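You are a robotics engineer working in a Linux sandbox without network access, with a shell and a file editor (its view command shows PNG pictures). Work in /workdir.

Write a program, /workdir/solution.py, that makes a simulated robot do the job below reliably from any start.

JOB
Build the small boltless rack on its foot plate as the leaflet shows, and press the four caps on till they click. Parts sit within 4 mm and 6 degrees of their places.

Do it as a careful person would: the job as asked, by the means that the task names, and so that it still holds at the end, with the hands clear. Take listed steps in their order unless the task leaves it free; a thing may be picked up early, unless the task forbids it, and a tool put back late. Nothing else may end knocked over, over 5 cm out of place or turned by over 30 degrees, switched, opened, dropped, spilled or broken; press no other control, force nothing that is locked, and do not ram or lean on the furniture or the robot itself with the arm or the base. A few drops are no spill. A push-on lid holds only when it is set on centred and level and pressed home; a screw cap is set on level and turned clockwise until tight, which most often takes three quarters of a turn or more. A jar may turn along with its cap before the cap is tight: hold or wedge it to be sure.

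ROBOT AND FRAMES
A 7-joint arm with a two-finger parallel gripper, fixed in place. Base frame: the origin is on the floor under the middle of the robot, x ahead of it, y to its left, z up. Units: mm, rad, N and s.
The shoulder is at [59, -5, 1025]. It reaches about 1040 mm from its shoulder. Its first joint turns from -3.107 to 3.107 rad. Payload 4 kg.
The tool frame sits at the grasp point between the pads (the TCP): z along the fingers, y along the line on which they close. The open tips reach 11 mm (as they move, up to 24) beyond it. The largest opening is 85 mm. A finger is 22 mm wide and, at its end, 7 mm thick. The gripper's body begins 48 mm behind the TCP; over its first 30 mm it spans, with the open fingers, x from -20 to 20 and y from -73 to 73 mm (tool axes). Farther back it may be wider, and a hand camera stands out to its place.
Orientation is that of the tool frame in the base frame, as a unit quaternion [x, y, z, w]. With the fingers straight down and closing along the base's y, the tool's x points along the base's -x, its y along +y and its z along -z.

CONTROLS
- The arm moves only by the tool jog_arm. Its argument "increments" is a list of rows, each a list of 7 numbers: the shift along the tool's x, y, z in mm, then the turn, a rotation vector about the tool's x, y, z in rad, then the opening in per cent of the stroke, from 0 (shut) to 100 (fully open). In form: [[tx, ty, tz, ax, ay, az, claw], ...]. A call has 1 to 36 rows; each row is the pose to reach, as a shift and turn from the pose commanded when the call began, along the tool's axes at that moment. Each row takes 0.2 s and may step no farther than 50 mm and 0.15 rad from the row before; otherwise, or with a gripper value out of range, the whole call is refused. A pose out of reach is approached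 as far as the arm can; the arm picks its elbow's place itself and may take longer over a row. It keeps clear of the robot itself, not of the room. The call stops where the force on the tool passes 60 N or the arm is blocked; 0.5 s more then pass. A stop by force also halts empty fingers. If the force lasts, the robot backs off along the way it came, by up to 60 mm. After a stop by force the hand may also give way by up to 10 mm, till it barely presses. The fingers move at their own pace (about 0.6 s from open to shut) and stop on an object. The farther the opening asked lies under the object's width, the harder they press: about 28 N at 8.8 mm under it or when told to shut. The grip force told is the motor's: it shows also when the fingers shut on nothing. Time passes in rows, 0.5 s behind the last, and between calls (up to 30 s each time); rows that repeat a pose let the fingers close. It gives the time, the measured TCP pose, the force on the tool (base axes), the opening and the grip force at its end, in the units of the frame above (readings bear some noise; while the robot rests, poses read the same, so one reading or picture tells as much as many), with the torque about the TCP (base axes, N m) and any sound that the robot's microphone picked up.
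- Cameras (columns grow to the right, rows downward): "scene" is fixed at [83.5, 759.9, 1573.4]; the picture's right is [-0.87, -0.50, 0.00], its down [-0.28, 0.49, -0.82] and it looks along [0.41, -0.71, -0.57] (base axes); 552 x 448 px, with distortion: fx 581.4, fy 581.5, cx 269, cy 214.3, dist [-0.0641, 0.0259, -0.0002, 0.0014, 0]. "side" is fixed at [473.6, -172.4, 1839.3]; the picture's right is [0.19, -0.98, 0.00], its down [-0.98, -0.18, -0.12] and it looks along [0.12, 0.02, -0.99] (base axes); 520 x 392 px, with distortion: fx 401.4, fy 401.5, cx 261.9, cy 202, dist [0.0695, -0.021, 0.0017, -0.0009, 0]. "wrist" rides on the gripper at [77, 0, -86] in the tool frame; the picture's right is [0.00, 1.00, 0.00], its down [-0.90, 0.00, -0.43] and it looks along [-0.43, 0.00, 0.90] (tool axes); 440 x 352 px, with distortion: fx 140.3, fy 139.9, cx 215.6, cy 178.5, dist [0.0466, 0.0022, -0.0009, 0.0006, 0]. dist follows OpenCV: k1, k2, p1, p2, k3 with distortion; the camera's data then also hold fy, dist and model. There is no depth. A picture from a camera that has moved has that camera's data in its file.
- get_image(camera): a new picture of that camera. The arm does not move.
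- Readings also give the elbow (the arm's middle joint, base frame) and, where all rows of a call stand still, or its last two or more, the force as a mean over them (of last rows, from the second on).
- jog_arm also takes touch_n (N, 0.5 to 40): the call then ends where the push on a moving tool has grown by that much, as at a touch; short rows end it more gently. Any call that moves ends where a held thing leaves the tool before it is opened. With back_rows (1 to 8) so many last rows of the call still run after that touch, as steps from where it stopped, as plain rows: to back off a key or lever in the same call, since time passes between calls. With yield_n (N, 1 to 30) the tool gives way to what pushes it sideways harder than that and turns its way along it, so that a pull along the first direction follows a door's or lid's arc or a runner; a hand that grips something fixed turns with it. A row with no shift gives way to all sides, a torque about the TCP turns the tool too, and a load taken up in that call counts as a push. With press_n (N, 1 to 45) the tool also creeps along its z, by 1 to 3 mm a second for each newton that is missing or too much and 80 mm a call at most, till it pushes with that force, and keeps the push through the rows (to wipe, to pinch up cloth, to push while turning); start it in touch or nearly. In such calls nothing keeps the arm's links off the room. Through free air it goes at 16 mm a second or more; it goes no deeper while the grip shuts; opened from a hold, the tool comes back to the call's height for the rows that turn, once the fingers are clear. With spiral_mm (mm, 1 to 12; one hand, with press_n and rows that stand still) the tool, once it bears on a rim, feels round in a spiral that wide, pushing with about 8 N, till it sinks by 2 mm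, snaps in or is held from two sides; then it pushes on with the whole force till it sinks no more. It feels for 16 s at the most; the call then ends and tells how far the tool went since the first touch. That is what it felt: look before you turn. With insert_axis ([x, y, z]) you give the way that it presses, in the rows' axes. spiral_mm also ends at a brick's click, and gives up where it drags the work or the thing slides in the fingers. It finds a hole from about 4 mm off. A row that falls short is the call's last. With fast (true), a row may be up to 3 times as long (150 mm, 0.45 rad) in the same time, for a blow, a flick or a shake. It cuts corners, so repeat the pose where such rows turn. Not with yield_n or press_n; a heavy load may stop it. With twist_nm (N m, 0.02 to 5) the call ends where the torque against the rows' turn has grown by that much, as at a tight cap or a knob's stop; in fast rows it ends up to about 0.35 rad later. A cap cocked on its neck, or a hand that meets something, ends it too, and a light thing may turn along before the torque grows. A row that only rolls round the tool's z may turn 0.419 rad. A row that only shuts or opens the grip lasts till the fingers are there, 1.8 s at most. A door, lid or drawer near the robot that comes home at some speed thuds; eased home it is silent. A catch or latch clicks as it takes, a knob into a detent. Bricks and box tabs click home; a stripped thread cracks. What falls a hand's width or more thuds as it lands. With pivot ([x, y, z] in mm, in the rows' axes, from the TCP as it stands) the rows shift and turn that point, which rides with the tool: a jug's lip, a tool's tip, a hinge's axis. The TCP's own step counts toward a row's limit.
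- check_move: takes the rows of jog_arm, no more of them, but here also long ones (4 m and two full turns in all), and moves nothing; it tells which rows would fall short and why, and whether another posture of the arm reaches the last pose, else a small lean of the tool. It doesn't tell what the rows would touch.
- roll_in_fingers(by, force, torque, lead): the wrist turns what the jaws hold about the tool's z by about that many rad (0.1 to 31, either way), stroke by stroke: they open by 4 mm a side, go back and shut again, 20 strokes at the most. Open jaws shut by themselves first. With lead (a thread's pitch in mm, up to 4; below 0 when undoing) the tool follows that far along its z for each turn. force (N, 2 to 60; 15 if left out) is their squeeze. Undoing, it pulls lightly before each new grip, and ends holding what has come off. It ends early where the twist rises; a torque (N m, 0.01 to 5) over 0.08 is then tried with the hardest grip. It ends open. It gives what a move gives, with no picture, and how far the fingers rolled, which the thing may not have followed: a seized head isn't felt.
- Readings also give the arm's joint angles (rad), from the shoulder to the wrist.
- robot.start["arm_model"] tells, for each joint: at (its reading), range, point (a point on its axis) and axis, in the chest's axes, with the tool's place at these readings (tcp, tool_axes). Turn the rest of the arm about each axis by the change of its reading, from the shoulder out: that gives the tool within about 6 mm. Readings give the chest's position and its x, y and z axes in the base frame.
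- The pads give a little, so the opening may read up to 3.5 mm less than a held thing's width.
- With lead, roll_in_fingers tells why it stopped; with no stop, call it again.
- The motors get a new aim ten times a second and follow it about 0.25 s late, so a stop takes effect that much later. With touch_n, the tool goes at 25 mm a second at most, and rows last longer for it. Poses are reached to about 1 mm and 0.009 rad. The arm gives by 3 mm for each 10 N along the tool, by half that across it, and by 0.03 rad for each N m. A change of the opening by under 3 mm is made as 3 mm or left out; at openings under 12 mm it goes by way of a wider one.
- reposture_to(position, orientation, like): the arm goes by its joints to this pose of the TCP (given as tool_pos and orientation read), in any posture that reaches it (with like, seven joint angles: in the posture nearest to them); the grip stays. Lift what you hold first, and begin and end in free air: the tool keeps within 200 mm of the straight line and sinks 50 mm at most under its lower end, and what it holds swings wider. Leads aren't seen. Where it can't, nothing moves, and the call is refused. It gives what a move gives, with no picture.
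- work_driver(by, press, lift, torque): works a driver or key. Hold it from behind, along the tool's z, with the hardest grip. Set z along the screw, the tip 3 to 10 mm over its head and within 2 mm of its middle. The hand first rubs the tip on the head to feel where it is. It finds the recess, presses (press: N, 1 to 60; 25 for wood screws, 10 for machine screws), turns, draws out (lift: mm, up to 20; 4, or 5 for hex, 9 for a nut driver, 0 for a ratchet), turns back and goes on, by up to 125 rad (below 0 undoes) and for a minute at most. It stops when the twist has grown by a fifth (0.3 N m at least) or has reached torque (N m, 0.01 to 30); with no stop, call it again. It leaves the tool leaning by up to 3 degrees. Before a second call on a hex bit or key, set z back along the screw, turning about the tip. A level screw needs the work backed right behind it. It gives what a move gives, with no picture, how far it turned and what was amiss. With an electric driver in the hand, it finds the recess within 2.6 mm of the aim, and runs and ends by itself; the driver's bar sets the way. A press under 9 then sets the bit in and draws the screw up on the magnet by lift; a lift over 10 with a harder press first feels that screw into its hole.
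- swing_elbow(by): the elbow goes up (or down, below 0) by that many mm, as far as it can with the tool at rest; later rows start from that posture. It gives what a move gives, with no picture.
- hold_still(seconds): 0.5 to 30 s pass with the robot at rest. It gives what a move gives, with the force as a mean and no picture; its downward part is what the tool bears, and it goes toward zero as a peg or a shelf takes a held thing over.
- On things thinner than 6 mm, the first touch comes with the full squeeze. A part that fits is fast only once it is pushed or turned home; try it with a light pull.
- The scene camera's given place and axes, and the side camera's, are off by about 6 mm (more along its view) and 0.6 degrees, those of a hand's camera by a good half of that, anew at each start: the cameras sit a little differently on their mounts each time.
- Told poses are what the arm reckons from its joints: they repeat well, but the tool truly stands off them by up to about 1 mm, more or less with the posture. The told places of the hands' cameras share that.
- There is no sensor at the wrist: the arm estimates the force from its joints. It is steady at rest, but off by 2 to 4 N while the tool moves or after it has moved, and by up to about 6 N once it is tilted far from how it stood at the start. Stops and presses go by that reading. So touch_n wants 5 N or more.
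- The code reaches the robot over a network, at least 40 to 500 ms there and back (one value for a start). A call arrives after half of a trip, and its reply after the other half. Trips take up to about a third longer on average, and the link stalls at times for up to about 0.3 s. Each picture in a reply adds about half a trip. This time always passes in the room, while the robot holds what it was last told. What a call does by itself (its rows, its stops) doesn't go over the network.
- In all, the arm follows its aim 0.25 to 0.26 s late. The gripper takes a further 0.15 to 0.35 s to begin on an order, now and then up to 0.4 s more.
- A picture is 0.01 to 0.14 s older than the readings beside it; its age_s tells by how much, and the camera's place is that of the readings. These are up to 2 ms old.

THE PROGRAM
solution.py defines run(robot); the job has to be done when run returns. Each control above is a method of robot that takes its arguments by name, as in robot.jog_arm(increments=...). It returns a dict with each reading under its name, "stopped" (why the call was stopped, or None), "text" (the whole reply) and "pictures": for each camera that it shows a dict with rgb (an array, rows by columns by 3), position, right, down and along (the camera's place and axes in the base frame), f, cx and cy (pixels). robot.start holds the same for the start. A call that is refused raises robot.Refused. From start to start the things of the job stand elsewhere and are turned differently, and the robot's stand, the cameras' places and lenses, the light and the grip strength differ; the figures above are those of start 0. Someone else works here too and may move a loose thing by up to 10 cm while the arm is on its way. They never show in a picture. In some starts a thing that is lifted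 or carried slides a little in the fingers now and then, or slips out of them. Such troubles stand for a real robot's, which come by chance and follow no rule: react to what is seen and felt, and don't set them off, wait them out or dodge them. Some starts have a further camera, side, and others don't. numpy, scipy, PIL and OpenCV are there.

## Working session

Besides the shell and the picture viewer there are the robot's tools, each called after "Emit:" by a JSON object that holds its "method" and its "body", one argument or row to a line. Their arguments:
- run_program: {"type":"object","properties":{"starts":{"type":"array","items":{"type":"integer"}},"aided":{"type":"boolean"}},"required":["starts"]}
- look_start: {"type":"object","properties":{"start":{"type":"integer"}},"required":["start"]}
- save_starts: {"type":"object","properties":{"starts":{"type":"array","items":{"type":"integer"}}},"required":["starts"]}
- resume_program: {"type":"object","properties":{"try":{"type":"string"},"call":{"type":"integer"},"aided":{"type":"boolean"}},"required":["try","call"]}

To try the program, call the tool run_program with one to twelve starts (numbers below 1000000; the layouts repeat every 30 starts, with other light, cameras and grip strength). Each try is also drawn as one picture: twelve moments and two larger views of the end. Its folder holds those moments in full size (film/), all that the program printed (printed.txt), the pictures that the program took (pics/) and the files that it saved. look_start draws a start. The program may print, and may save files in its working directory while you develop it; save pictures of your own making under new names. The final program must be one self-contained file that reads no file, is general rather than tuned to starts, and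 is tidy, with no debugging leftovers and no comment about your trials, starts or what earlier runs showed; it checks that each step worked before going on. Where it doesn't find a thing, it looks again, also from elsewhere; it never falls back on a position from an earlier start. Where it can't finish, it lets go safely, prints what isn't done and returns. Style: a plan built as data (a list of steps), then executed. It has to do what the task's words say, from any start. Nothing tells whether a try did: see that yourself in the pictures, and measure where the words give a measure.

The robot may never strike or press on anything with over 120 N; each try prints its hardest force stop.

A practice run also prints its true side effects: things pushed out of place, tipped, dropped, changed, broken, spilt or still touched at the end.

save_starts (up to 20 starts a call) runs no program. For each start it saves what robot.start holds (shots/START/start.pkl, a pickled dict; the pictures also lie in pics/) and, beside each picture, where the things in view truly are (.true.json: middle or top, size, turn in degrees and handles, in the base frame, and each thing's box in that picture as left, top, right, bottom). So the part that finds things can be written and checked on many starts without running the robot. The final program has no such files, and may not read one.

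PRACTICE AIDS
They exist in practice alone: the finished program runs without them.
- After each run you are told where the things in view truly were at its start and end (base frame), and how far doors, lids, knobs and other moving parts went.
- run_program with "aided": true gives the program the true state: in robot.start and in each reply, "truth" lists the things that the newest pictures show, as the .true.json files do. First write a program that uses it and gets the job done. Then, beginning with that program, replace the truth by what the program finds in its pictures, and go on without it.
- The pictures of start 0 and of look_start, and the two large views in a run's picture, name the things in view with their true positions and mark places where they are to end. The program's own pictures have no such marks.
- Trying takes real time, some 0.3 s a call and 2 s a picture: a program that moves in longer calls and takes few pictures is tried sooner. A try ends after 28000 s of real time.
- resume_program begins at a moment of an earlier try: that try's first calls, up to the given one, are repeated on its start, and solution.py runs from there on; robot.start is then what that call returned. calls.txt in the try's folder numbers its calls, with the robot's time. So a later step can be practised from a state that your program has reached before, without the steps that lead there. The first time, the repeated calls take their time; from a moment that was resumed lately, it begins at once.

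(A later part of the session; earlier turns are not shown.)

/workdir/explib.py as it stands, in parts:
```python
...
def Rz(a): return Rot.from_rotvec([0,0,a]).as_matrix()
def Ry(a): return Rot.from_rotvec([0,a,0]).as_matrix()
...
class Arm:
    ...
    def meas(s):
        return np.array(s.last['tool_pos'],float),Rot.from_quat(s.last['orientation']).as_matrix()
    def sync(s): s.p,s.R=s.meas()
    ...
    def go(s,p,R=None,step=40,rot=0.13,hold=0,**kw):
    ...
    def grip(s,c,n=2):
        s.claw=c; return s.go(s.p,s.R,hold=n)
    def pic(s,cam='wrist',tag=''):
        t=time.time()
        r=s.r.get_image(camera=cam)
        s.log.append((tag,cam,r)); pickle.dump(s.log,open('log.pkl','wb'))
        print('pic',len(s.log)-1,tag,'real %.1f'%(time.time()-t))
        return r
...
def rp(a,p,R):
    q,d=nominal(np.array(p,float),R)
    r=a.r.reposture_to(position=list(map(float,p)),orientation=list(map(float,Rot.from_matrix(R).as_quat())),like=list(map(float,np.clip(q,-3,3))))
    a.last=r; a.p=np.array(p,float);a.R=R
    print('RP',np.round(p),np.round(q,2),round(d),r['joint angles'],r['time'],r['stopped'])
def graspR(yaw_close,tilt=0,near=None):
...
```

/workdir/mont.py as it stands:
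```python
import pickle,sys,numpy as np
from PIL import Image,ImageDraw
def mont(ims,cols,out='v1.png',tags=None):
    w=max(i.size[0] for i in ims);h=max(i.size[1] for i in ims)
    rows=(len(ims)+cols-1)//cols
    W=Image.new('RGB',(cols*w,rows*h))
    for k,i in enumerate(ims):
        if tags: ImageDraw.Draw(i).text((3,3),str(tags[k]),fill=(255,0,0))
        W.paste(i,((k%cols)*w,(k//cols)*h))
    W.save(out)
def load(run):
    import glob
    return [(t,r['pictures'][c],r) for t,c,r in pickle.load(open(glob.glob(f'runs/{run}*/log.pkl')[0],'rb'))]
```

Emit:
{"method": "run_program", "body": {
  "starts": [11],
  "aided": true
}}

```text
start 11: the program ran to its end; ended at 164 s after 86 calls; force stops 0; side effects: none; picture: runs/006_start11/film.png
truly, at the start (base frame, mm): rack foot plate middle [700.0, -184.0, 761.0], turned 83.0 degrees; rack post middle [793.0, 107.0, 836.0], turned -77.0 degrees; rack post middle [520.0, -37.0, 820.0], turned 99.0 degrees; rack post middle [626.0, -5.0, 756.0], turned -123.0 degrees; rack post middle [571.0, 156.0, 820.0], turned 142.0 degrees; rack beam middle [474.0, -558.0, 752.0], turned -86.0 degrees; rack beam middle [513.0, -510.0, 752.0], turned -92.0 degrees; rack deck middle [670.0, -522.0, 758.0], turned 20.0 degrees; post cap middle [486.0, -133.0, 748.0], turned 113.0 degrees; post cap middle [553.0, 33.0, 748.0], turned -173.0 degrees; post cap middle [857.0, 127.0, 748.0], turned 132.0 degrees; post cap middle [544.0, -157.0, 748.0], turned 24.0 degrees; post holder middle [740.0, 113.0, 760.0], turned -108.0 degrees
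truly, at the end (base frame, mm): rack foot plate middle [700.0, -184.0, 761.0], turned 83.0 degrees; rack post middle [793.0, 107.0, 836.0], turned -77.0 degrees; rack post middle [592.0, 35.0, 758.0], turned -49.0 degrees; rack post middle [629.0, -6.0, 756.0], turned -130.0 degrees; rack post middle [571.0, 156.0, 820.0], turned 142.0 degrees; rack beam middle [474.0, -558.0, 752.0], turned -86.0 degrees; rack beam middle [513.0, -509.0, 752.0], turned -92.0 degrees; rack deck middle [669.0, -520.0, 758.0], turned 20.0 degrees; post cap middle [486.0, -133.0, 748.0], turned 113.0 degrees; post cap middle [640.0, 44.0, 749.0], turned 138.0 degrees; post cap middle [857.0, 127.0, 748.0], turned 132.0 degrees; post cap middle [544.0, -157.0, 748.0], turned 24.0 degrees
[ 513.  -510.   772.5] err [-0.1  0.2 -0.6] [-0.0057 -0.0027  0.0038] F [-0.4, 0.2, -0.4] w 30.5 0.1 t 119.6 None real 1.5 []
go [ 513. -510.  832.] err [-0.3  0.4 -1.4] [-0.0057 -0.0027  0.0038] F [-0.8, 0.0, -0.1] w 30.5 0.1 t 120.7 None real 0.7 []
go [ 513.  -433.5 1080. ] err [-0.6  0.5 -0.5] [-0.0028  0.      0.001 ] F [-1.0, -0.5, -0.8] w 30.5 0.1 t 122.8 None real 1.7 []
RP [ 600. -444. 1080.] [-0.57  0.71  0.    0.82  0.28  1.26 -0.69] 675 [-0.567, 0.707, 0.016, 0.819, 0.264, 1.262, -0.682] 125.5 None
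go [ 600.  -443.7 1080. ] err [-0.3  0.2 -0.3] [ 0.0057 -0.0001 -0.0033] F [-0.7, -0.6, -0.2] w 30.5 0.0 t 126.8 None real 1.0 []
go [ 661.1 -497.5  834. ] err [ 0.  -0.4 -0. ] [ 0.0057 -0.0001 -0.0033] F [-0.9, 0.5, -0.7] w 30.5 0.2 t 129.1 None real 1.4 []
pic 12 pre real 0.8
go [ 670. -522.  780.] err [-0.5  0.   0.4] [-0.0017  0.0004 -0.0023] F [-0.8, 0.9, -0.2] w 30.5 0.1 t 131.1 None real 1.0 []
go [ 670. -522.  780.] err [-0.5 -0.3  0.2] [-0.0016 -0.0003 -0.005 ] F [-0.6, 1.7, -0.3] w 2.7 24.6 t 133.2 None real 1.8 []
pic 13 grip real 0.6
go [ 670. -522.  810.] err [-0.3 -0.2 -0.1] [-0.0005  0.0013 -0.0053] F [-0.1, -0.1, -4.4] w 2.7 24.5 t 134.6 None real 1.3 []
go [ 600.  -443.7 1100. ] err [ 0.1  0.8 -0.6] [ 0.0004  0.0042 -0.0001] F [0.2, 0.6, -2.4] w 2.7 24.3 t 137.1 None real 2.3 []
pic 14 lifted real 0.8
REF it found no way there; nothing moved
RP [ 561.  296. 1223.] [ 1.01  0.3   0.    1.98  1.93  1.18 -3.1 ] 412 [0.761, 0.321, -0.318, 1.972, 1.962, 1.279, -3.056] 145.5 None
go [ 561.1  296.4 1222.6] err [ 0.3  0.4 -0.5] [-0.0012 -0.0013 -0.0025] F [1.0, -1.4, -3.3] w 2.7 24.8 t 146.6 None real 1.3 []
pic 15 deck real 1.0
REF it found no way there; nothing moved
RP [ 600. -444. 1100.] [-0.57  0.71  0.    0.75  0.28  1.32 -0.67] 685 [-0.571, 0.707, 0.003, 0.757, 0.274, 1.312, -0.672] 155.0 None
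go [ 670. -522.  810.] err [ 1.3 -0.6  4.6] [-0.0023 -0.0064  0.0008] F [-0.7, -0.9, -2.5] w 2.7 24.5 t 157.4 None real 3.0 []
go [ 670.  -522.   780.5] err [0.6 0.2 1.5] [-0.0001 -0.0008 -0.0019] F [-1.6, 1.4, 0.8] w 2.7 24.8 t 158.7 None real 1.5 []
go [ 670.  -522.   780.5] err [-0.1  0.4  1.6] [-0.0001 -0.0008 -0.0019] F [0.3, 0.3, 0.2] w 30.0 0.1 t 160.8 None real 1.9 []
go [ 661.1 -497.5  834. ] err [ 0.  -0.   0.6] [-0.0017  0.0004 -0.0023] F [0.6, -0.2, -3.0] w 30.0 0.0 t 161.9 None real 0.8 []
go [ 600.  -443.7 1080. ] err [-0.3  0.8 -0.1] [ 0.0014 -0.0013  0.0012] F [-1.4, 0.4, -1.7] w 30.0 0.1 t 164.1 None real 1.4 []
pic 16  real 0.8
```

```bash
cd /workdir; head -42 runs/006*/printed.txt | cut -c1-200; python3 -c "
from mont import *
L=load('006')
print([(i,t,p['rgb'].shape) for i,(t,p,r) in enumerate(L)])
S=[(i,p) for i,(t,p,r) in enumerate(L) if p['rgb'].shape[0]==448]
mont([Image.fromarray(p['rgb']) for i,p in S],3,tags=[i for i,p in S])
"
```

```text
RP [ 520.  -31. 1080.] [-0.07  0.36  0.    1.3  -0.    1.48  0.23] 588 [-0.091, 0.361, -0.028, 1.302, 0.007, 1.478, 0.22] 8.8 None
go [ 520.   -31.4 1080. ] err [ 0.  -0.1 -0.1] [ 0.002   0.0002 -0.0009] F [-0.9, -0.7, -0.9] w 43.2 0.1 t 10.8 None real 1.0 []
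go [520. -37. 958.] err [-0.5  0.   0.1] [ 0.0038  0.0023 -0.0009] F [-0.6, -0.3, 0.1] w 43.2 0.0 t 12.3 None real 0.6 []
pic 0 pre real 0.6
go [520. -37. 898.] err [ 0.   0.  -0.5] [ 0.0018  0.0022 -0.0009] F [0.2, 0.2, 0.3] w 43.2 0.0 t 14.1 None real 0.8 []
go [520. -37. 898.] err [ 0.   0.  -0.1] [ 0.004   0.0003 -0.0009] F [0.3, 0.3, 0.5] w 20.0 28.4 t 16.0 None real 1.1 []
pic 1 grip real 0.5
go [520. -37. 928.] err [-0.2  0.2  0. ] [ 0.0018  0.0022 -0.0009] F [-1.4, -0.1, -2.3] w 20.0 28.7 t 17.4 None real 0.9 []
go [ 520.   -31.4 1100. ] err [ 0.   0.3 -0.1] [ 0.0018  0.0022 -0.0009] F [0.5, -0.2, -0.9] w 20.0 29.2 t 19.1 None real 1.8 []
pic 2 lifted real 0.8
RP [ 534.  371. 1290.] [ 1.16  0.32  0.    1.7   1.74  1.23 -2.78] 493 [1.126, 0.316, -0.049, 1.695, 1.744, 1.244, -2.78] 29.8 None
go [ 533.6  371.  1290.3] err [ 0.  -0.6 -0.3] [ 0.0021  0.0026 -0.001 ] F [1.0, -1.2, -2.2] w 20.0 28.9 t 30.9 None real 1.0 []
pic 3 post real 0.7
REF it found no way there; nothing moved
REF it found no way there; nothing moved
REF it found no way there; nothing moved
REF it found no way there; nothing moved
RP [ 520.  -31. 1100.] [-0.07  0.36  0.    1.25 -0.    1.54  0.23] 600 [-0.093, 0.34, -0.007, 1.278, -0.026, 1.504, 0.197] 41.9 the held thing left the tool; the commanded pose is now the measured one
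go [520. -37. 928.] err [ 3.6  5.1 -2.5] [ 0.0277 -0.0199 -0.049 ] F [-0.1, -0.4, 0.7] w 0.0 23.5 t 43.6 None real 1.4 []
go [520.  -37.  898.5] err [ 3.3  5.3 -2.6] [ 0.0277 -0.0199 -0.049 ] F [-0.1, -0.2, 0.6] w 0.0 24.2 t 45.0 None real 0.7 []
go [520.  -37.  898.5] err [ 3.3  5.3 -2.2] [ 0.0277 -0.0199 -0.049 ] F [-0.2, -0.3, 0.5] w 42.4 0.1 t 46.9 None real 0.7 []
go [520. -37. 958.] err [ 2.2  4.1 -2.1] [ 0.0278 -0.0219 -0.049 ] F [-0.9, -1.0, -1.5] w 42.4 0.1 t 48.1 None real 0.8 []
go [ 520.   -31.4 1080. ] err [-0.5  1.3 -2.7] [ 0.026 -0.024 -0.047] F [-1.9, -0.5, -0.9] w 42.4 0.0 t 49.7 None real 1.4 []
RP [ 486. -113. 1080.] [-0.26  0.31  0.    1.38 -0.    1.46  0.66] 572 [-0.274, 0.309, -0.014, 1.377, 0.002, 1.456, 0.656] 52.0 None
go [ 486. -113. 1080.] err [-0.4  0.2  0.5] [ 0.0024 -0.0016  0.0032] F [0.9, 1.2, -0.4] w 46.4 0.1 t 53.7 None real 0.8 []
go [ 486. -133.  825.] err [-0.2 -0.7  0.3] [ 0.0024 -0.0016  0.0032] F [-0.5, 0.7, -0.2] w 46.4 0.2 t 55.8 None real 1.6 []
pic 4 pre real 0.7
go [ 486. -133.  765.] err [0.1 0.2 0.2] [ 0.0024 -0.0016  0.0032] F [-0.9, -0.8, 1.7] w 46.4 0.0 t 57.6 None real 1.4 []
go [ 486. -133.  765.] err [0.2 0.2 0.1] [ 0.0024 -0.0016  0.0032] F [-0.9, -0.7, 1.4] w 26.7 28.6 t 59.5 None real 1.2 []
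pic 5 grip real 1.0
go [ 486. -133.  795.] err [-0.3  0.4  0.2] [ 0.0024 -0.0016  0.0032] F [0.4, -0.4, -2.4] w 26.7 28.3 t 61.0 None real 1.8 []
go [ 486. -113. 1100.] err [-0.8  0.5  0. ] [ 0.0028 -0.0035  0.0032] F [0.9, -0.3, -0.9] w 26.7 28.2 t 63.3 None real 2.4 []
pic 6 lifted real 0.7
REF it found no way there; nothing moved
REF it found no way there; nothing moved
RP [ 486. -113. 1100.] [-0.26  0.31  0.    1.32 -0.    1.52  0.66] 585 [-0.281, 0.305, -0.026, 1.318, 0.005, 1.517, 0.661] 64.9 None
go [ 486. -133.  795.] err [-0.6 -0.2 -0.6] [ 0.0008 -0.0039  0.0032] F [0.3, -0.4, 0.6] w 26.7 28.3 t 67.2 None real 2.5 []
go [ 486.  -133.   765.5] err [ 0.  -0.4 -0.1] [ 0.0024 -0.0016  0.0032] F [-0.6, -0.6, 0.8] w 26.7 28.8 t 68.5 None real 2.6 []
go [ 486.  -133.   765.5] err [-0.2 -0.3  0.1] [ 0.0024 -0.0016  0.0032] F [-0.6, -0.5, 0.9] w 46.4 0.0 t 70.4 None real 1.5 []
go [ 486. -133.  825.] err [-0.1  0.2  0.9] [ 0.0008 -0.0039  0.0032] F [0.6, -0.1, -2.4] w 46.4 0.1 t 71.5 None real 0.8 []
go [ 486. -113. 1080.] err [-0.2  0.2  0. ] [ 0.0008 -0.0039  0.0032] F [-0.4, -0.8, 0.4] w 46.4 0.0 t 73.8 None real 1.0 []
RP [ 513. -434. 1080.] [-0.76  0.9   0.    0.33 -0.    1.91 -0.84] 725 [-0.763, 0.908, 0.033, 0.321, -0.031, 1.915, -0.834] 79.0 None
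[(0, 'pre', (352, 440, 3)), (1, 'grip', (352, 440, 3)), (2, 'lifted', (352, 440, 3)), (3, 'post', (448, 552, 3)), (4, 'pre', (352, 440, 3)), (5, 'grip', (352, 440, 3)), (6, 'lifted', (352, 440, 3)), (7, 'pre', (352, 440, 3)), (8, 'grip', (352, 440, 3)), (9, 'lifted', (352, 440, 3)), (10, 'beam', (448, 552, 3)), (11, 'beam', (448, 552, 3)), (12, 'pre', (352, 440, 3)), (13, 'grip', (352, 440, 3)), (14, 'lifted', (352, 440, 3)), (15, 'deck', (448, 552, 3)), (16, '', (392, 520, 3))]
```

View /workdir/v1.png

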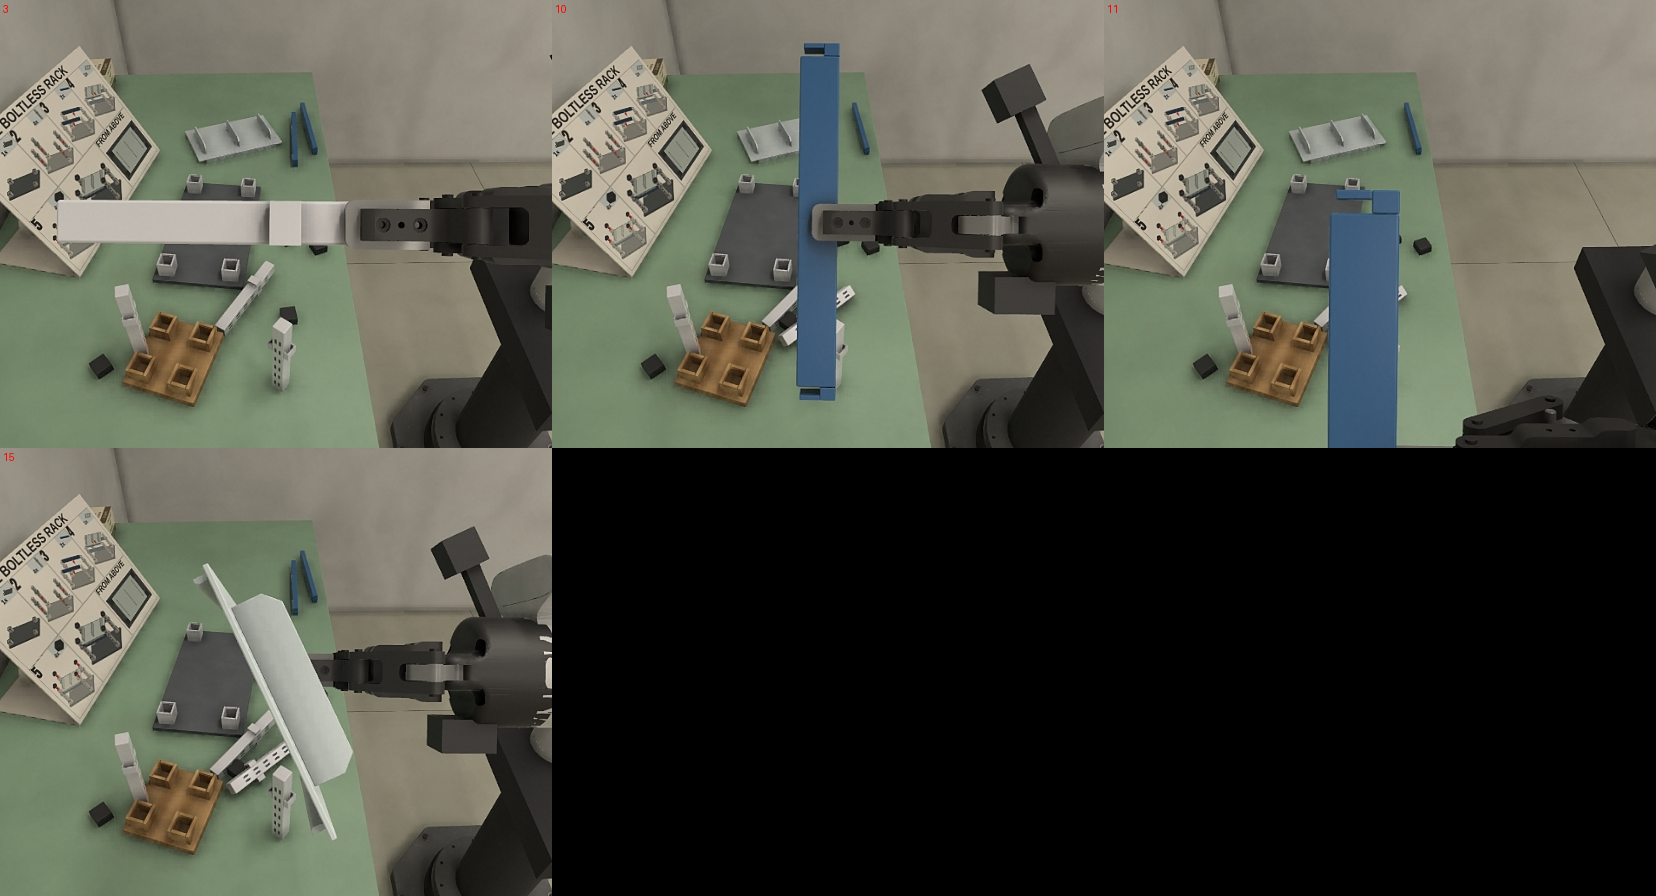

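```bash
cd /workdir; python3 -c "
from mont import *
L=load('006')
def cr(i,b,s): 
    im=Image.fromarray(L[i][1]['rgb']).crop(b); return im.resize((im.size[0]*s,im.size[1]*s),Image.BICUBIC)
W=Image.new('RGB',(1600,1100))
W.paste(cr(3,(40,180,440,270),4),(0,0))
W.paste(cr(11,(210,175,310,255),6),(0,360))
W.paste(cr(10,(230,30,300,70),6),(0,850))
W.paste(cr(15,(180,100,380,400),2),(620,360))
W.paste(cr(10,(230,365,300,410),6),(1040,360))
W.paste(cr(15,(180,105,260,165),6),(1040,650))
W.save('v1.png')
mont([Image.fromarray(L[i][1]['rgb']).crop((0,0,440,280)).resize((660,420),Image.BICUBIC) for i in (0,2,4,6,7,9,12,13,14)],3,'v2.png')
"
```

```text
(no output)
```

View /workdir/v1.png

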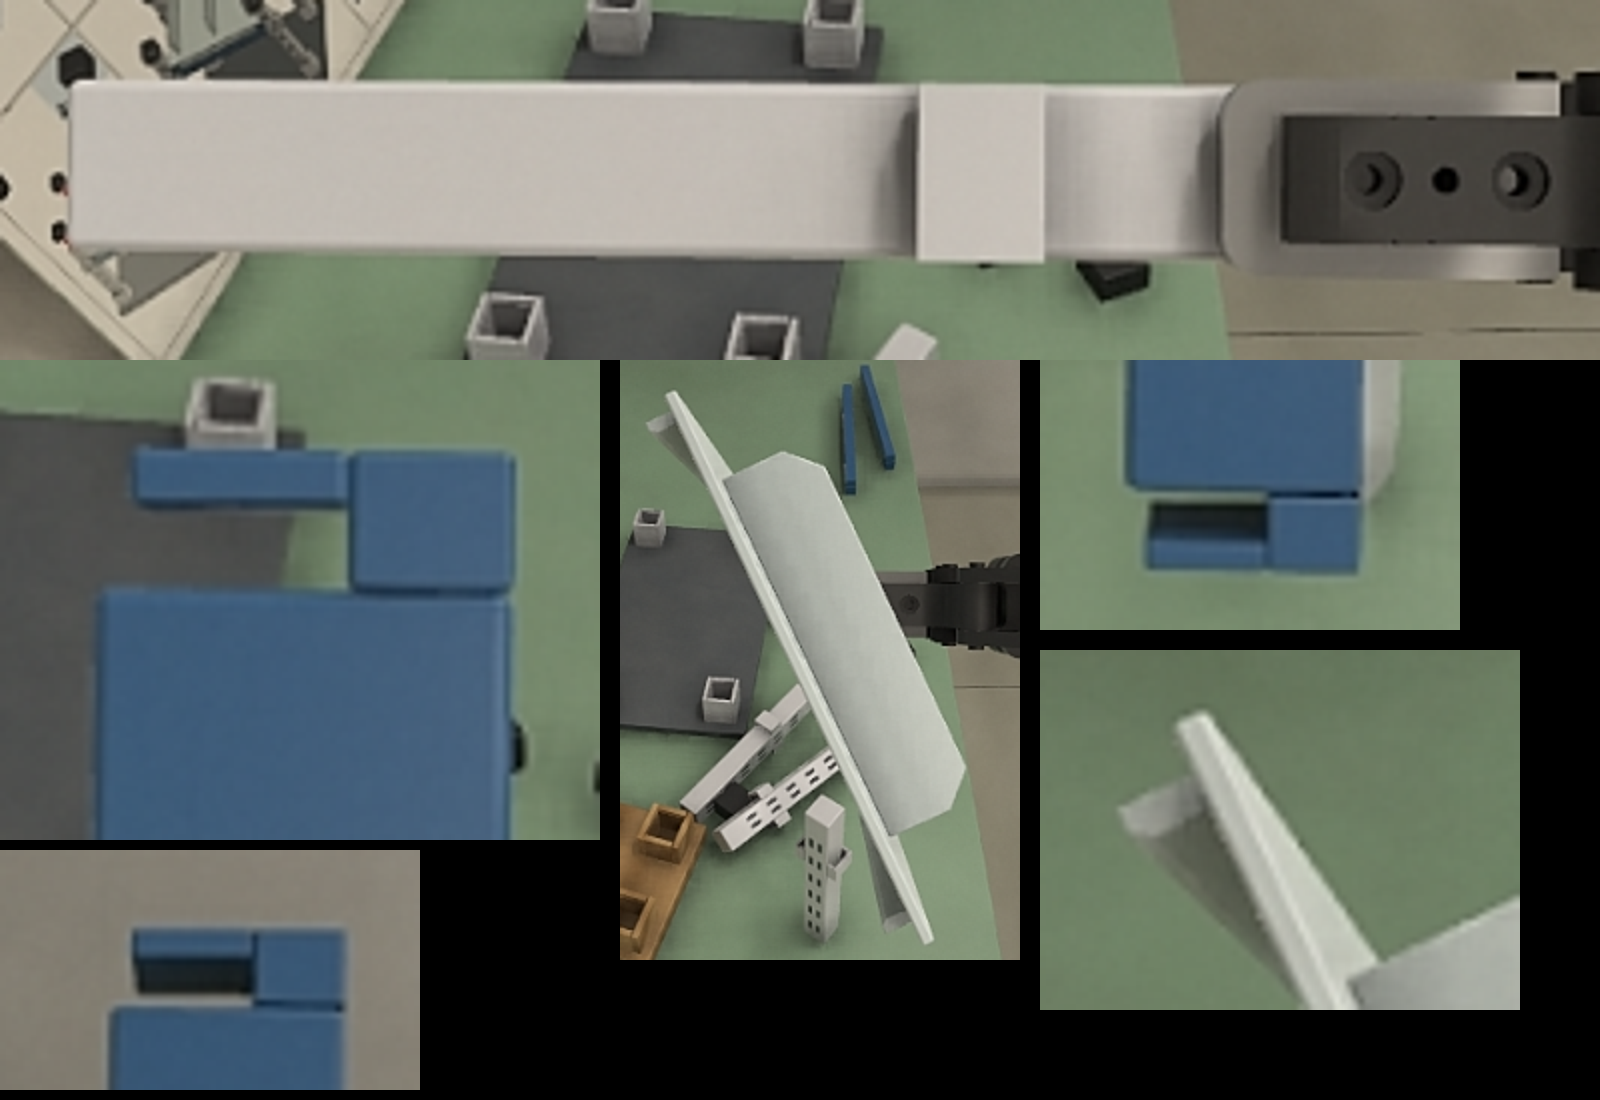

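View /workdir/v2.png

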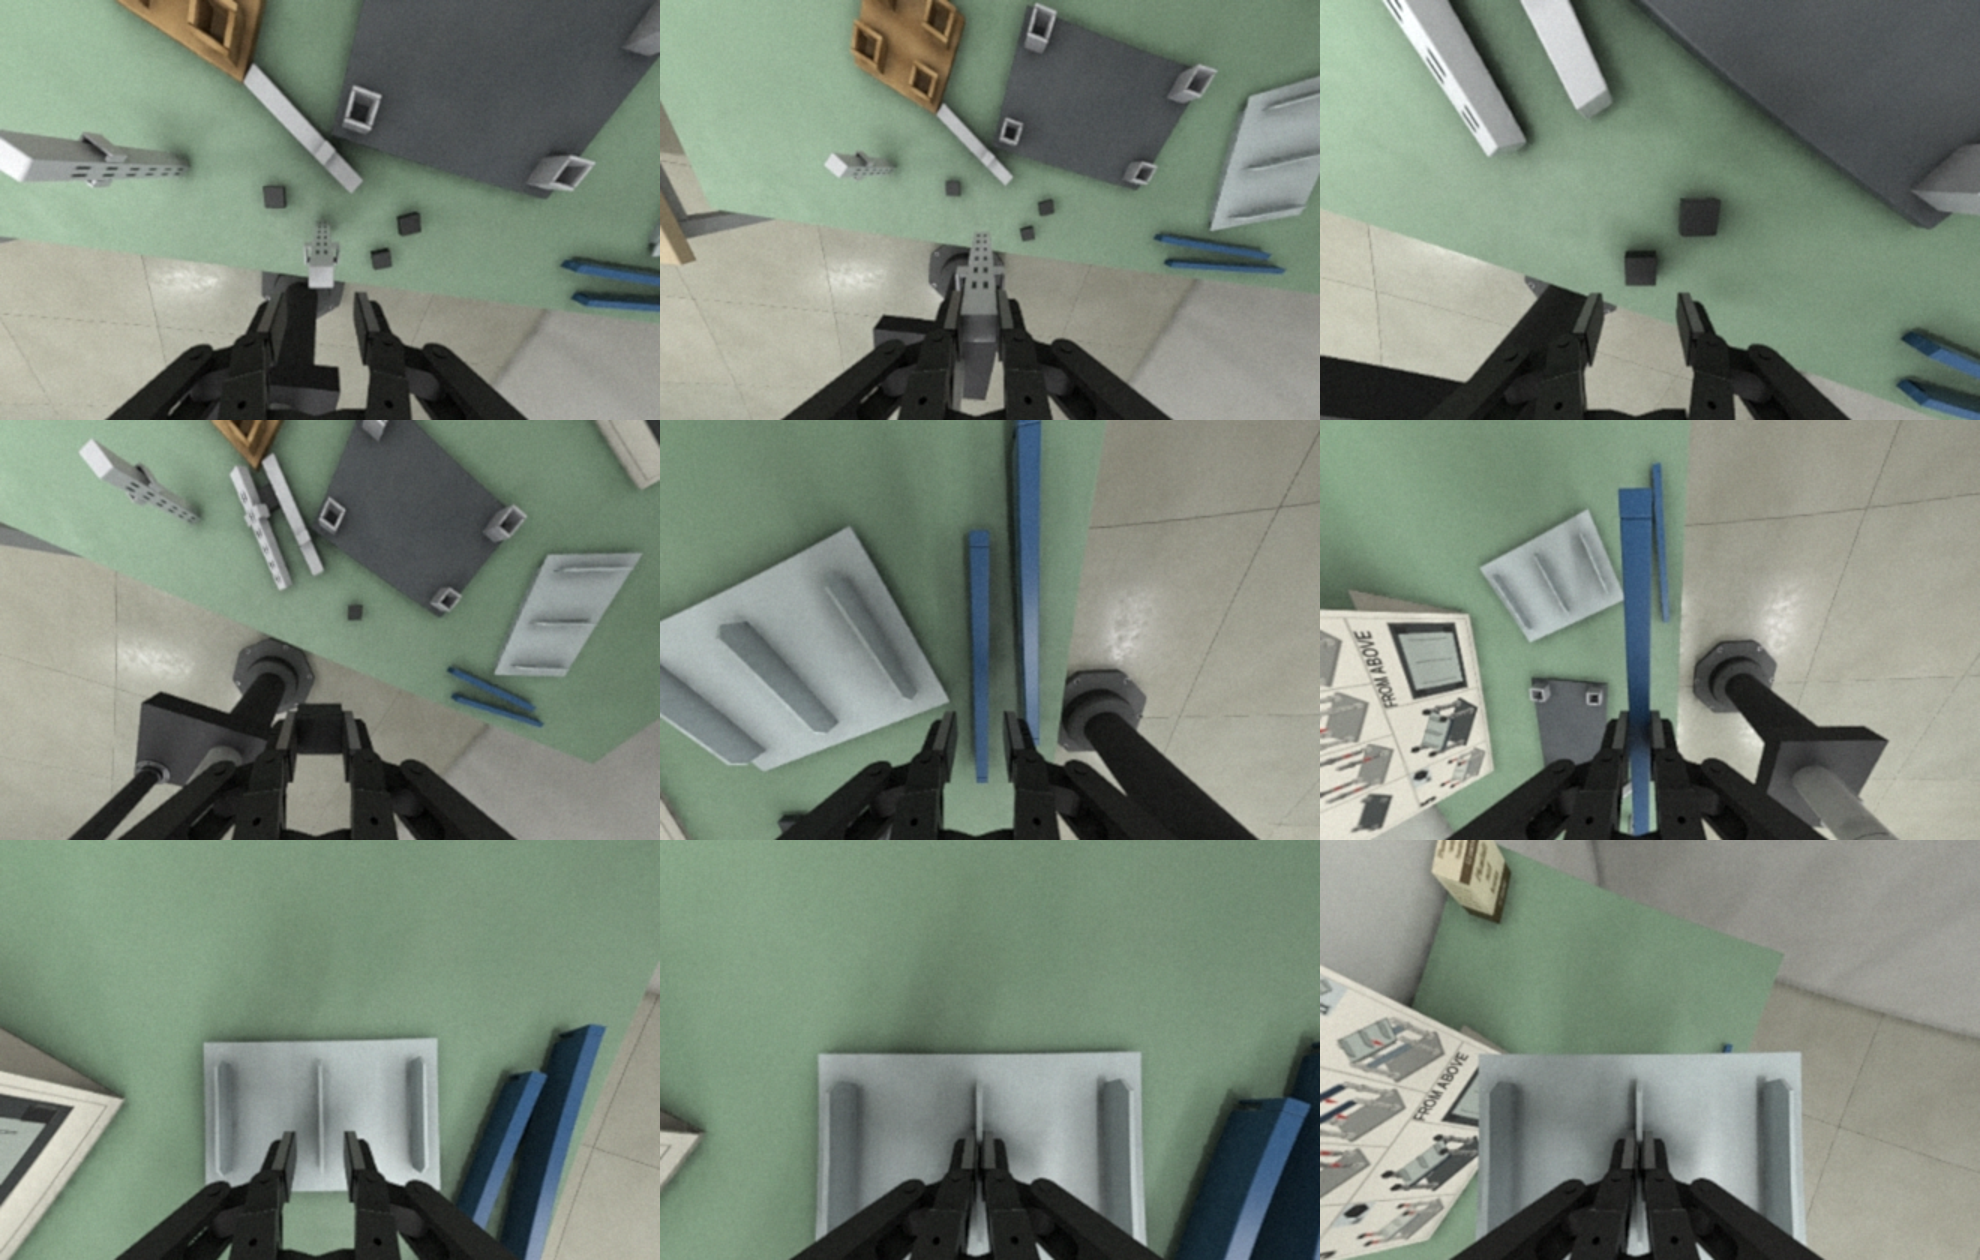

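```bash
cd /workdir; cat explib.py > solution.py; cat >> solution.py <<'E'
def run(robot):
    a=Arm(robot)
    T=robot.start['truth']
    c=robot.start['pictures']['scene']
    def near(name,xy): return min([t for t in T if t['name']==name],key=lambda t:np.hypot(t['centre'][0]-xy[0],t['centre'][1]-xy[1]))
    def pick(p,R,opening):
        rp(a,[min(p[0],600),p[1]*0.85,1080],R); a.grip(opening); a.go(p-R[:,2]*60); a.go(p,step=15); a.grip(0,3); a.go(p+[0,0,30],step=15);a.go([min(p[0],600),p[1]*0.85,1100])
    def put(p,R,opening):
        a.go([520,0,1150]); a.go([520,0,1150],R); a.go([min(p[0],600),p[1]*0.85,1100],R); a.go(p+[0,0,30]); a.go(p+[0,0,0.5],step=10); a.grip(opening); a.go(p-R[:,2]*60); a.go([min(p[0],600),p[1]*0.85,1080])
    def show(tag,R,local,dist):
        p=c['position']+c['along']*dist-R@np.array(local)
        a.go(p,R,hold=1,rot=0.1)
        if np.linalg.norm(a.meas()[0]-p)>3: print(a.last['text']); a.sync()
        a.pic('scene',tag); a.log[-1][2]['tool']=a.meas(); pickle.dump(a.log,open('log.pkl','wb'))
    al=c['along']; zx=-c['right'] if c['right'][0]<0 else c['right']; up=-c['down']
    def fr(z,x):
        z=z/np.linalg.norm(z); x=x-z*(x@z); x/=np.linalg.norm(x); return np.c_[x,np.cross(z,x),z]
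    t=near('rack post',(520,-37)); p=np.array(t['centre'])+[0,0,0]; R=graspR(np.radians(t['yaw']),np.radians(70),p)
    t=near('post cap',(486,-133)); p=np.array(t['centre'])+[0,0,17]; R=graspR(np.radians(t['yaw']),0,p)
    pick(p,R,55); a.go([500,100,1200],fr(np.array([1,0.3,0]),np.array([0,0,1.]))); 
    show('cap',fr(zx-0.5*al,up),[0,0,20],150); show('cap',fr(zx-1.3*al,up),[0,0,20],130); show('cap',fr(zx-3*al,up),[0,0,20],130); show('cap',fr(zx,up)@Rz(1.57),[0,0,20],140); put(p,R,55)
    t=near('rack deck',(670,-522)); p=np.array(t['centre'])+[0,0,22]; R=graspR(np.radians(t['yaw']),0.45,p)
    pick(p,R,35); a.go([500,0,1200],fr(np.array([1,0.0,0]),np.array([0,0,1.])))
    show('deck',fr(zx,up),[0,0,30],330); show('deck',fr(zx,up)@Rz(1.57),[0,0,30],330); show('deck',fr(zx-1.0*al,up),[0,0,30],330); show('deck',fr(zx-2.5*al,up),[0,0,30],330); put(p,R,35)
    t=near('rack post',(571,156)); p=np.array(t['centre'])+[0,0,-10]; R=graspR(np.radians(t['yaw']),np.radians(80),p)
    print(R)
    a.go([520,100,1150],R); a.grip(90); a.go(p-R[:,2]*60+[0,0,250]); a.go(p-R[:,2]*60); a.go(p,step=15); a.grip(0,3); a.go(p+[0,0,300]); a.go([500,100,1200],fr(np.array([1,0.3,0]),np.array([0,0,1.])))
    ax=R.T@np.array([0,0,1.])
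    show('post',fr(zx,up),ax*44,200); show('post',fr(zx,-al+up*0.6),ax*44,160);  show('post',fr(zx,-al-up*0.1),ax*44,160); show('post',fr(zx,-al-up*0.4)@Ry(0.3),ax*44,150)
    a.go([500,100,1200],fr(np.array([1,0.3,0]),np.array([0,0,1.]))); a.go(p+[0,0,300],R); a.go(p+[0,0,10]); a.go(p,step=5); a.grip(90);  a.go(p-R[:,2]*60); a.go(p-R[:,2]*60+[0,0,250])
    t=near('rack foot plate',(700,-184)); Rp=Rz(np.radians(t['yaw'])); so=np.array(t['centre'])+Rp@[-119,60,21]
    R=graspR(np.radians(t['yaw']),0,so)
    a.go([560,-250,1100],R); a.grip(100)
    for d,tl in ((0,0.0),(-25,0.0),(-50,0.0)):
        q=so-R[:,0]*(77+d)+[0,0,5]; a.go([q[0],q[1],830]); a.go(q,R,hold=1); a.pic('wrist','socket')
    a.go([q[0],q[1],850]); a.go(so+[0,0,60]); a.go(so+[0,0,2],step=10); a.grip(0,3)
    for k in range(1,5): a.go(so+[-5*k,0,2],step=5,hold=3,touch_n=30)
    a.grip(70); a.go(a.p+[0,0,100]); a.pic('wrist'); a.pic('side')
E
```

```text
(no output)
```

Emit:
{"method": "run_program", "body": {
  "starts": [11],
  "aided": true
}}

```text
start 11: the program ran to its end; ended at 187 s after 94 calls; force stops 3, the hardest at 88 N; side effects: none; picture: runs/007_start11/film.png
truly, at the start (base frame, mm): rack foot plate middle [700.0, -184.0, 761.0], turned 83.0 degrees; rack post middle [793.0, 107.0, 836.0], turned -77.0 degrees; rack post middle [520.0, -37.0, 820.0], turned 99.0 degrees; rack post middle [626.0, -5.0, 756.0], turned -123.0 degrees; rack post middle [571.0, 156.0, 820.0], turned 142.0 degrees; rack beam middle [474.0, -558.0, 752.0], turned -86.0 degrees; rack beam middle [513.0, -510.0, 752.0], turned -92.0 degrees; rack deck middle [670.0, -522.0, 758.0], turned 20.0 degrees; post cap middle [486.0, -133.0, 748.0], turned 113.0 degrees;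 post cap middle [553.0, 33.0, 748.0], turned -173.0 degrees; post cap middle [857.0, 127.0, 748.0], turned 132.0 degrees; post cap middle [544.0, -157.0, 748.0], turned 24.0 degrees; post holder middle [740.0, 113.0, 760.0], turned -108.0 degrees
truly, at the end (base frame, mm): rack foot plate middle [693.0, -183.0, 761.0], turned 81.0 degrees; rack post middle [795.0, 106.0, 836.0], turned -77.0 degrees; rack post middle [520.0, -37.0, 820.0], turned 99.0 degrees; rack post middle [626.0, -5.0, 756.0], turned -123.0 degrees; rack post middle [608.0, 177.0, 750.0], turned -117.0 degrees; rack beam middle [474.0, -558.0, 752.0], turned -86.0 degrees; rack beam middle [513.0, -510.0, 752.0], turned -92.0 degrees; rack deck middle [779.0, -246.0, 780.0], turned 17.0 degrees; post cap middle [486.0, -133.0, 748.0], turned 113.0 degrees; post cap middle [553.0, 33.0, 748.0], turned -173.0 degrees; post cap middle [857.0, 127.0, 748.0], turned 132.0 degrees; post cap middle [544.0, -157.0, 748.0], turned 24.0 degrees; rack leaflet middle [994.0, -291.0, 873.0], turned -103.0 degrees; post holder middle [742.0, 113.0, 760.0], turned -108.0 degrees
070.4] err [-1.6  1.9  2.2] [-0.0038 -0.0081  0.0017] F [-0.8, 0.4, 0.0] w 76.7 0.0 t 156.1 None real 2.1 []
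go [ 560. -250. 1100.] err [-2.1  1.3  3.4] [-0.0042 -0.0037 -0.0019] F [-0.7, 0.3, 0.3] w 76.7 0.1 t 159.8 None real 1.8 []
go [ 560. -250. 1100.] err [-2.3  1.4  3.2] [-0.0042 -0.0037  0.0001] F [-1.4, 0.7, 0.1] w 85.3 0.1 t 161.5 None real 0.7 []
go [ 549.5 -285.4  830. ] err [0.1 0.8 3.4] [-0.0042 -0.0037  0.0001] F [-0.4, 1.0, 0.3] w 85.3 0.1 t 163.6 None real 2.0 []
go [ 549.5 -285.4  787. ] err [-0.3  1.2  3. ] [-0.0042 -0.0037  0.0001] F [-0.9, -0.6, 0.1] w 85.3 0.1 t 164.9 None real 0.7 []
pic 12 socket real 0.9
go [ 574.3 -288.5  830. ] err [0.1 1.1 3.9] [-0.0042 -0.0037  0.0001] F [-0.4, -0.5, -0.8] w 85.3 0.1 t 166.3 None real 0.9 []
go [ 574.3 -288.5  787. ] err [0.1 1.1 3.2] [-0.0042 -0.0037  0.0001] F [-1.0, -1.5, 0.6] w 85.3 0.0 t 167.6 None real 0.7 []
pic 13 socket real 0.5
go [ 599.1 -291.5  830. ] err [-0.4  1.5  3.6] [-0.0042 -0.0037  0.0001] F [-1.1, 0.1, -0.9] w 85.3 0.1 t 169.0 None real 0.7 []
go [ 599.1 -291.5  787. ] err [0.1 0.8 3.2] [-0.0042 -0.0037  0.0001] F [-0.7, -0.6, 0.8] w 85.3 0.1 t 170.3 None real 0.5 []
pic 14 socket real 0.8
go [ 599.1 -291.5  850. ] err [-0.3  0.8  3.7] [-0.0042 -0.0037  0.0001] F [-0.8, -0.2, 0.3] w 85.3 0.0 t 171.8 None real 0.4 []
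go [ 625.9 -294.8  842. ] err [-0.4  0.2  3.9] [-0.0042 -0.0037  0.0001] F [-1.9, 0.5, 1.3] w 85.3 0.1 t 172.7 None real 0.7 []
go [ 625.9 -294.8  784. ] err [-0.2  1.1  3.4] [-0.0042 -0.0037  0.0001] F [-1.5, -0.4, 1.1] w 85.3 0.1 t 174.6 None real 1.0 []
go [ 625.9 -294.8  784. ] err [-0.4 -1.2  3.7] [-0.0082 -0.0035  0.0001] F [-3.7, -1.5, 0.3] w 28.4 28.8 t 176.9 None real 1.4 []
go [ 620.9 -294.8  784. ] err [ 3.6 -0.4  3.7] [-0.0087 -0.0115 -0.0019] F [4.2, -2.0, 0.0] w 28.4 29.1 t 178.4 None real 1.7 []
go [ 615.9 -294.8  784. ] err [5.2 1.6 4. ] [-0.0051 -0.0177 -0.0119] F [7.7, -2.0, 0.5] w 28.9 28.6 t 179.9 None real 2.1 []
go [ 610.9 -294.8  784. ] err [5.5 3.2 4.1] [-0.0051 -0.0177 -0.0179] F [10.4, 0.2, 0.4] w 28.9 28.6 t 181.4 None real 2.8 []
go [ 605.9 -294.8  784. ] err [6.6 3.9 4.2] [-0.0012 -0.02   -0.02  ] F [10.6, 0.7, 0.3] w 28.9 28.8 t 182.9 None real 2.0 []
go [ 605.9 -294.8  784. ] err [6.7 3.5 4.3] [-0.0013 -0.022  -0.02  ] F [1.1, 0.4, -0.1] w 59.7 0.0 t 185.1 None real 1.4 []
go [ 605.9 -294.8  884. ] err [-0.4  1.5  4.1] [-0.0024 -0.0059  0.0001] F [-0.7, 0.1, 0.2] w 59.7 0.1 t 186.4 None real 0.9 []
pic 15  real 0.6
pic 16  real 0.6
```

```bash
cd /workdir; grep -n -E "force on|stopped|left|blocked|out of reach" runs/007*/printed.txt | cut -c1-260; python3 -c "
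from mont import *
L=load('007')
print([(i,t) for i,(t,p,r) in enumerate(L)])
mont([Image.fromarray(L[i][1]['rgb']) for i in range(12)],4,tags=range(12))
mont([Image.fromarray(L[i][1]['rgb']).crop((140,40,300,200)).resize((640,640),Image.BICUBIC) for i in (12,13,14)],3,'v2.png')
"
```

```text
6:go [ 486. -133.  795.] err [0.4 0.2 0.2] [-0.0004  0.002  -0.0027] F [-0.6, 0.6, -1.4] w 0.0 23.4 t 19.2 stopped in row 2: the held thing left the tool; the commanded pose is now the measured one real 0.8 []
19:out of reach, approached as far as the arm can: row 4 (row 4: the arm would meet the robot's body; short by 34.0 mm and 0.07 rad)
34:out of reach, approached as far as the arm can: row 6 (row 6: joint 5 at its end (1 is at the shoulder); short by 5.0 mm and 0.017 rad)
51:out of reach, approached as far as the arm can: row 5 (row 5: joint 3, 5 at its end (1 is at the shoulder); short by 2.0 mm and 0.087 rad)
96:out of reach, approached as far as the arm can: row 7 (row 7: joint 6, 7 at its end (1 is at the shoulder); short by 4.0 mm and 0.07 rad)
111:out of reach, approached as far as the arm can: row 8 (row 8: joint 5, 7 at its end (1 is at the shoulder); short by 2.0 mm and 0.052 rad)
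126:out of reach, approached as far as the arm can: row 1 (row 1: joint 5, 7 at its end (1 is at the shoulder); short by 2.0 mm and 0.087 rad)
160:out of reach, approached as far as the arm can: row 9 (row 9: joint 4 at its end (1 is at the shoulder); short by 26.0 mm and 0.052 rad)
173:go [571. 156. 820.] err [17.4 -2.4 91.8] [-0.0347 -0.0751 -0.0037] F [-1.0, -0.8, 7.5] w 0.0 0.1 t 147.8 stopped in row 8: the force on the tool passed its limit at 88 N (the readings are from after the stop); the commanded pose is now the measured one rea
174:go [571. 156. 810.] err [ 14.6  -2.  101.8] [ 0.0189 -0.0427  0.0015] F [-0.4, -1.2, 7.3] w 0.0 0.1 t 150.1 stopped in row 8: the force on the tool passed its limit at 63 N (the readings are from after the stop); the commanded pose is now the measured one 
176:go [534.6 109.4 820.4] err [21.9 37.9 84.4] [0.044  0.0213 0.0221] F [-0.9, -0.7, 0.8] w 78.3 0.1 t 154.2 stopped in row 3: the force on the tool passed its limit at 75 N (the readings are from after the stop); the commanded pose is now the measured one re
[(0, 'cap'), (1, 'cap'), (2, 'cap'), (3, 'cap'), (4, 'deck'), (5, 'deck'), (6, 'deck'), (7, 'deck'), (8, 'post'), (9, 'post'), (10, 'post'), (11, 'post'), (12, 'socket'), (13, 'socket'), (14, 'socket'), (15, ''), (16, '')]
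```

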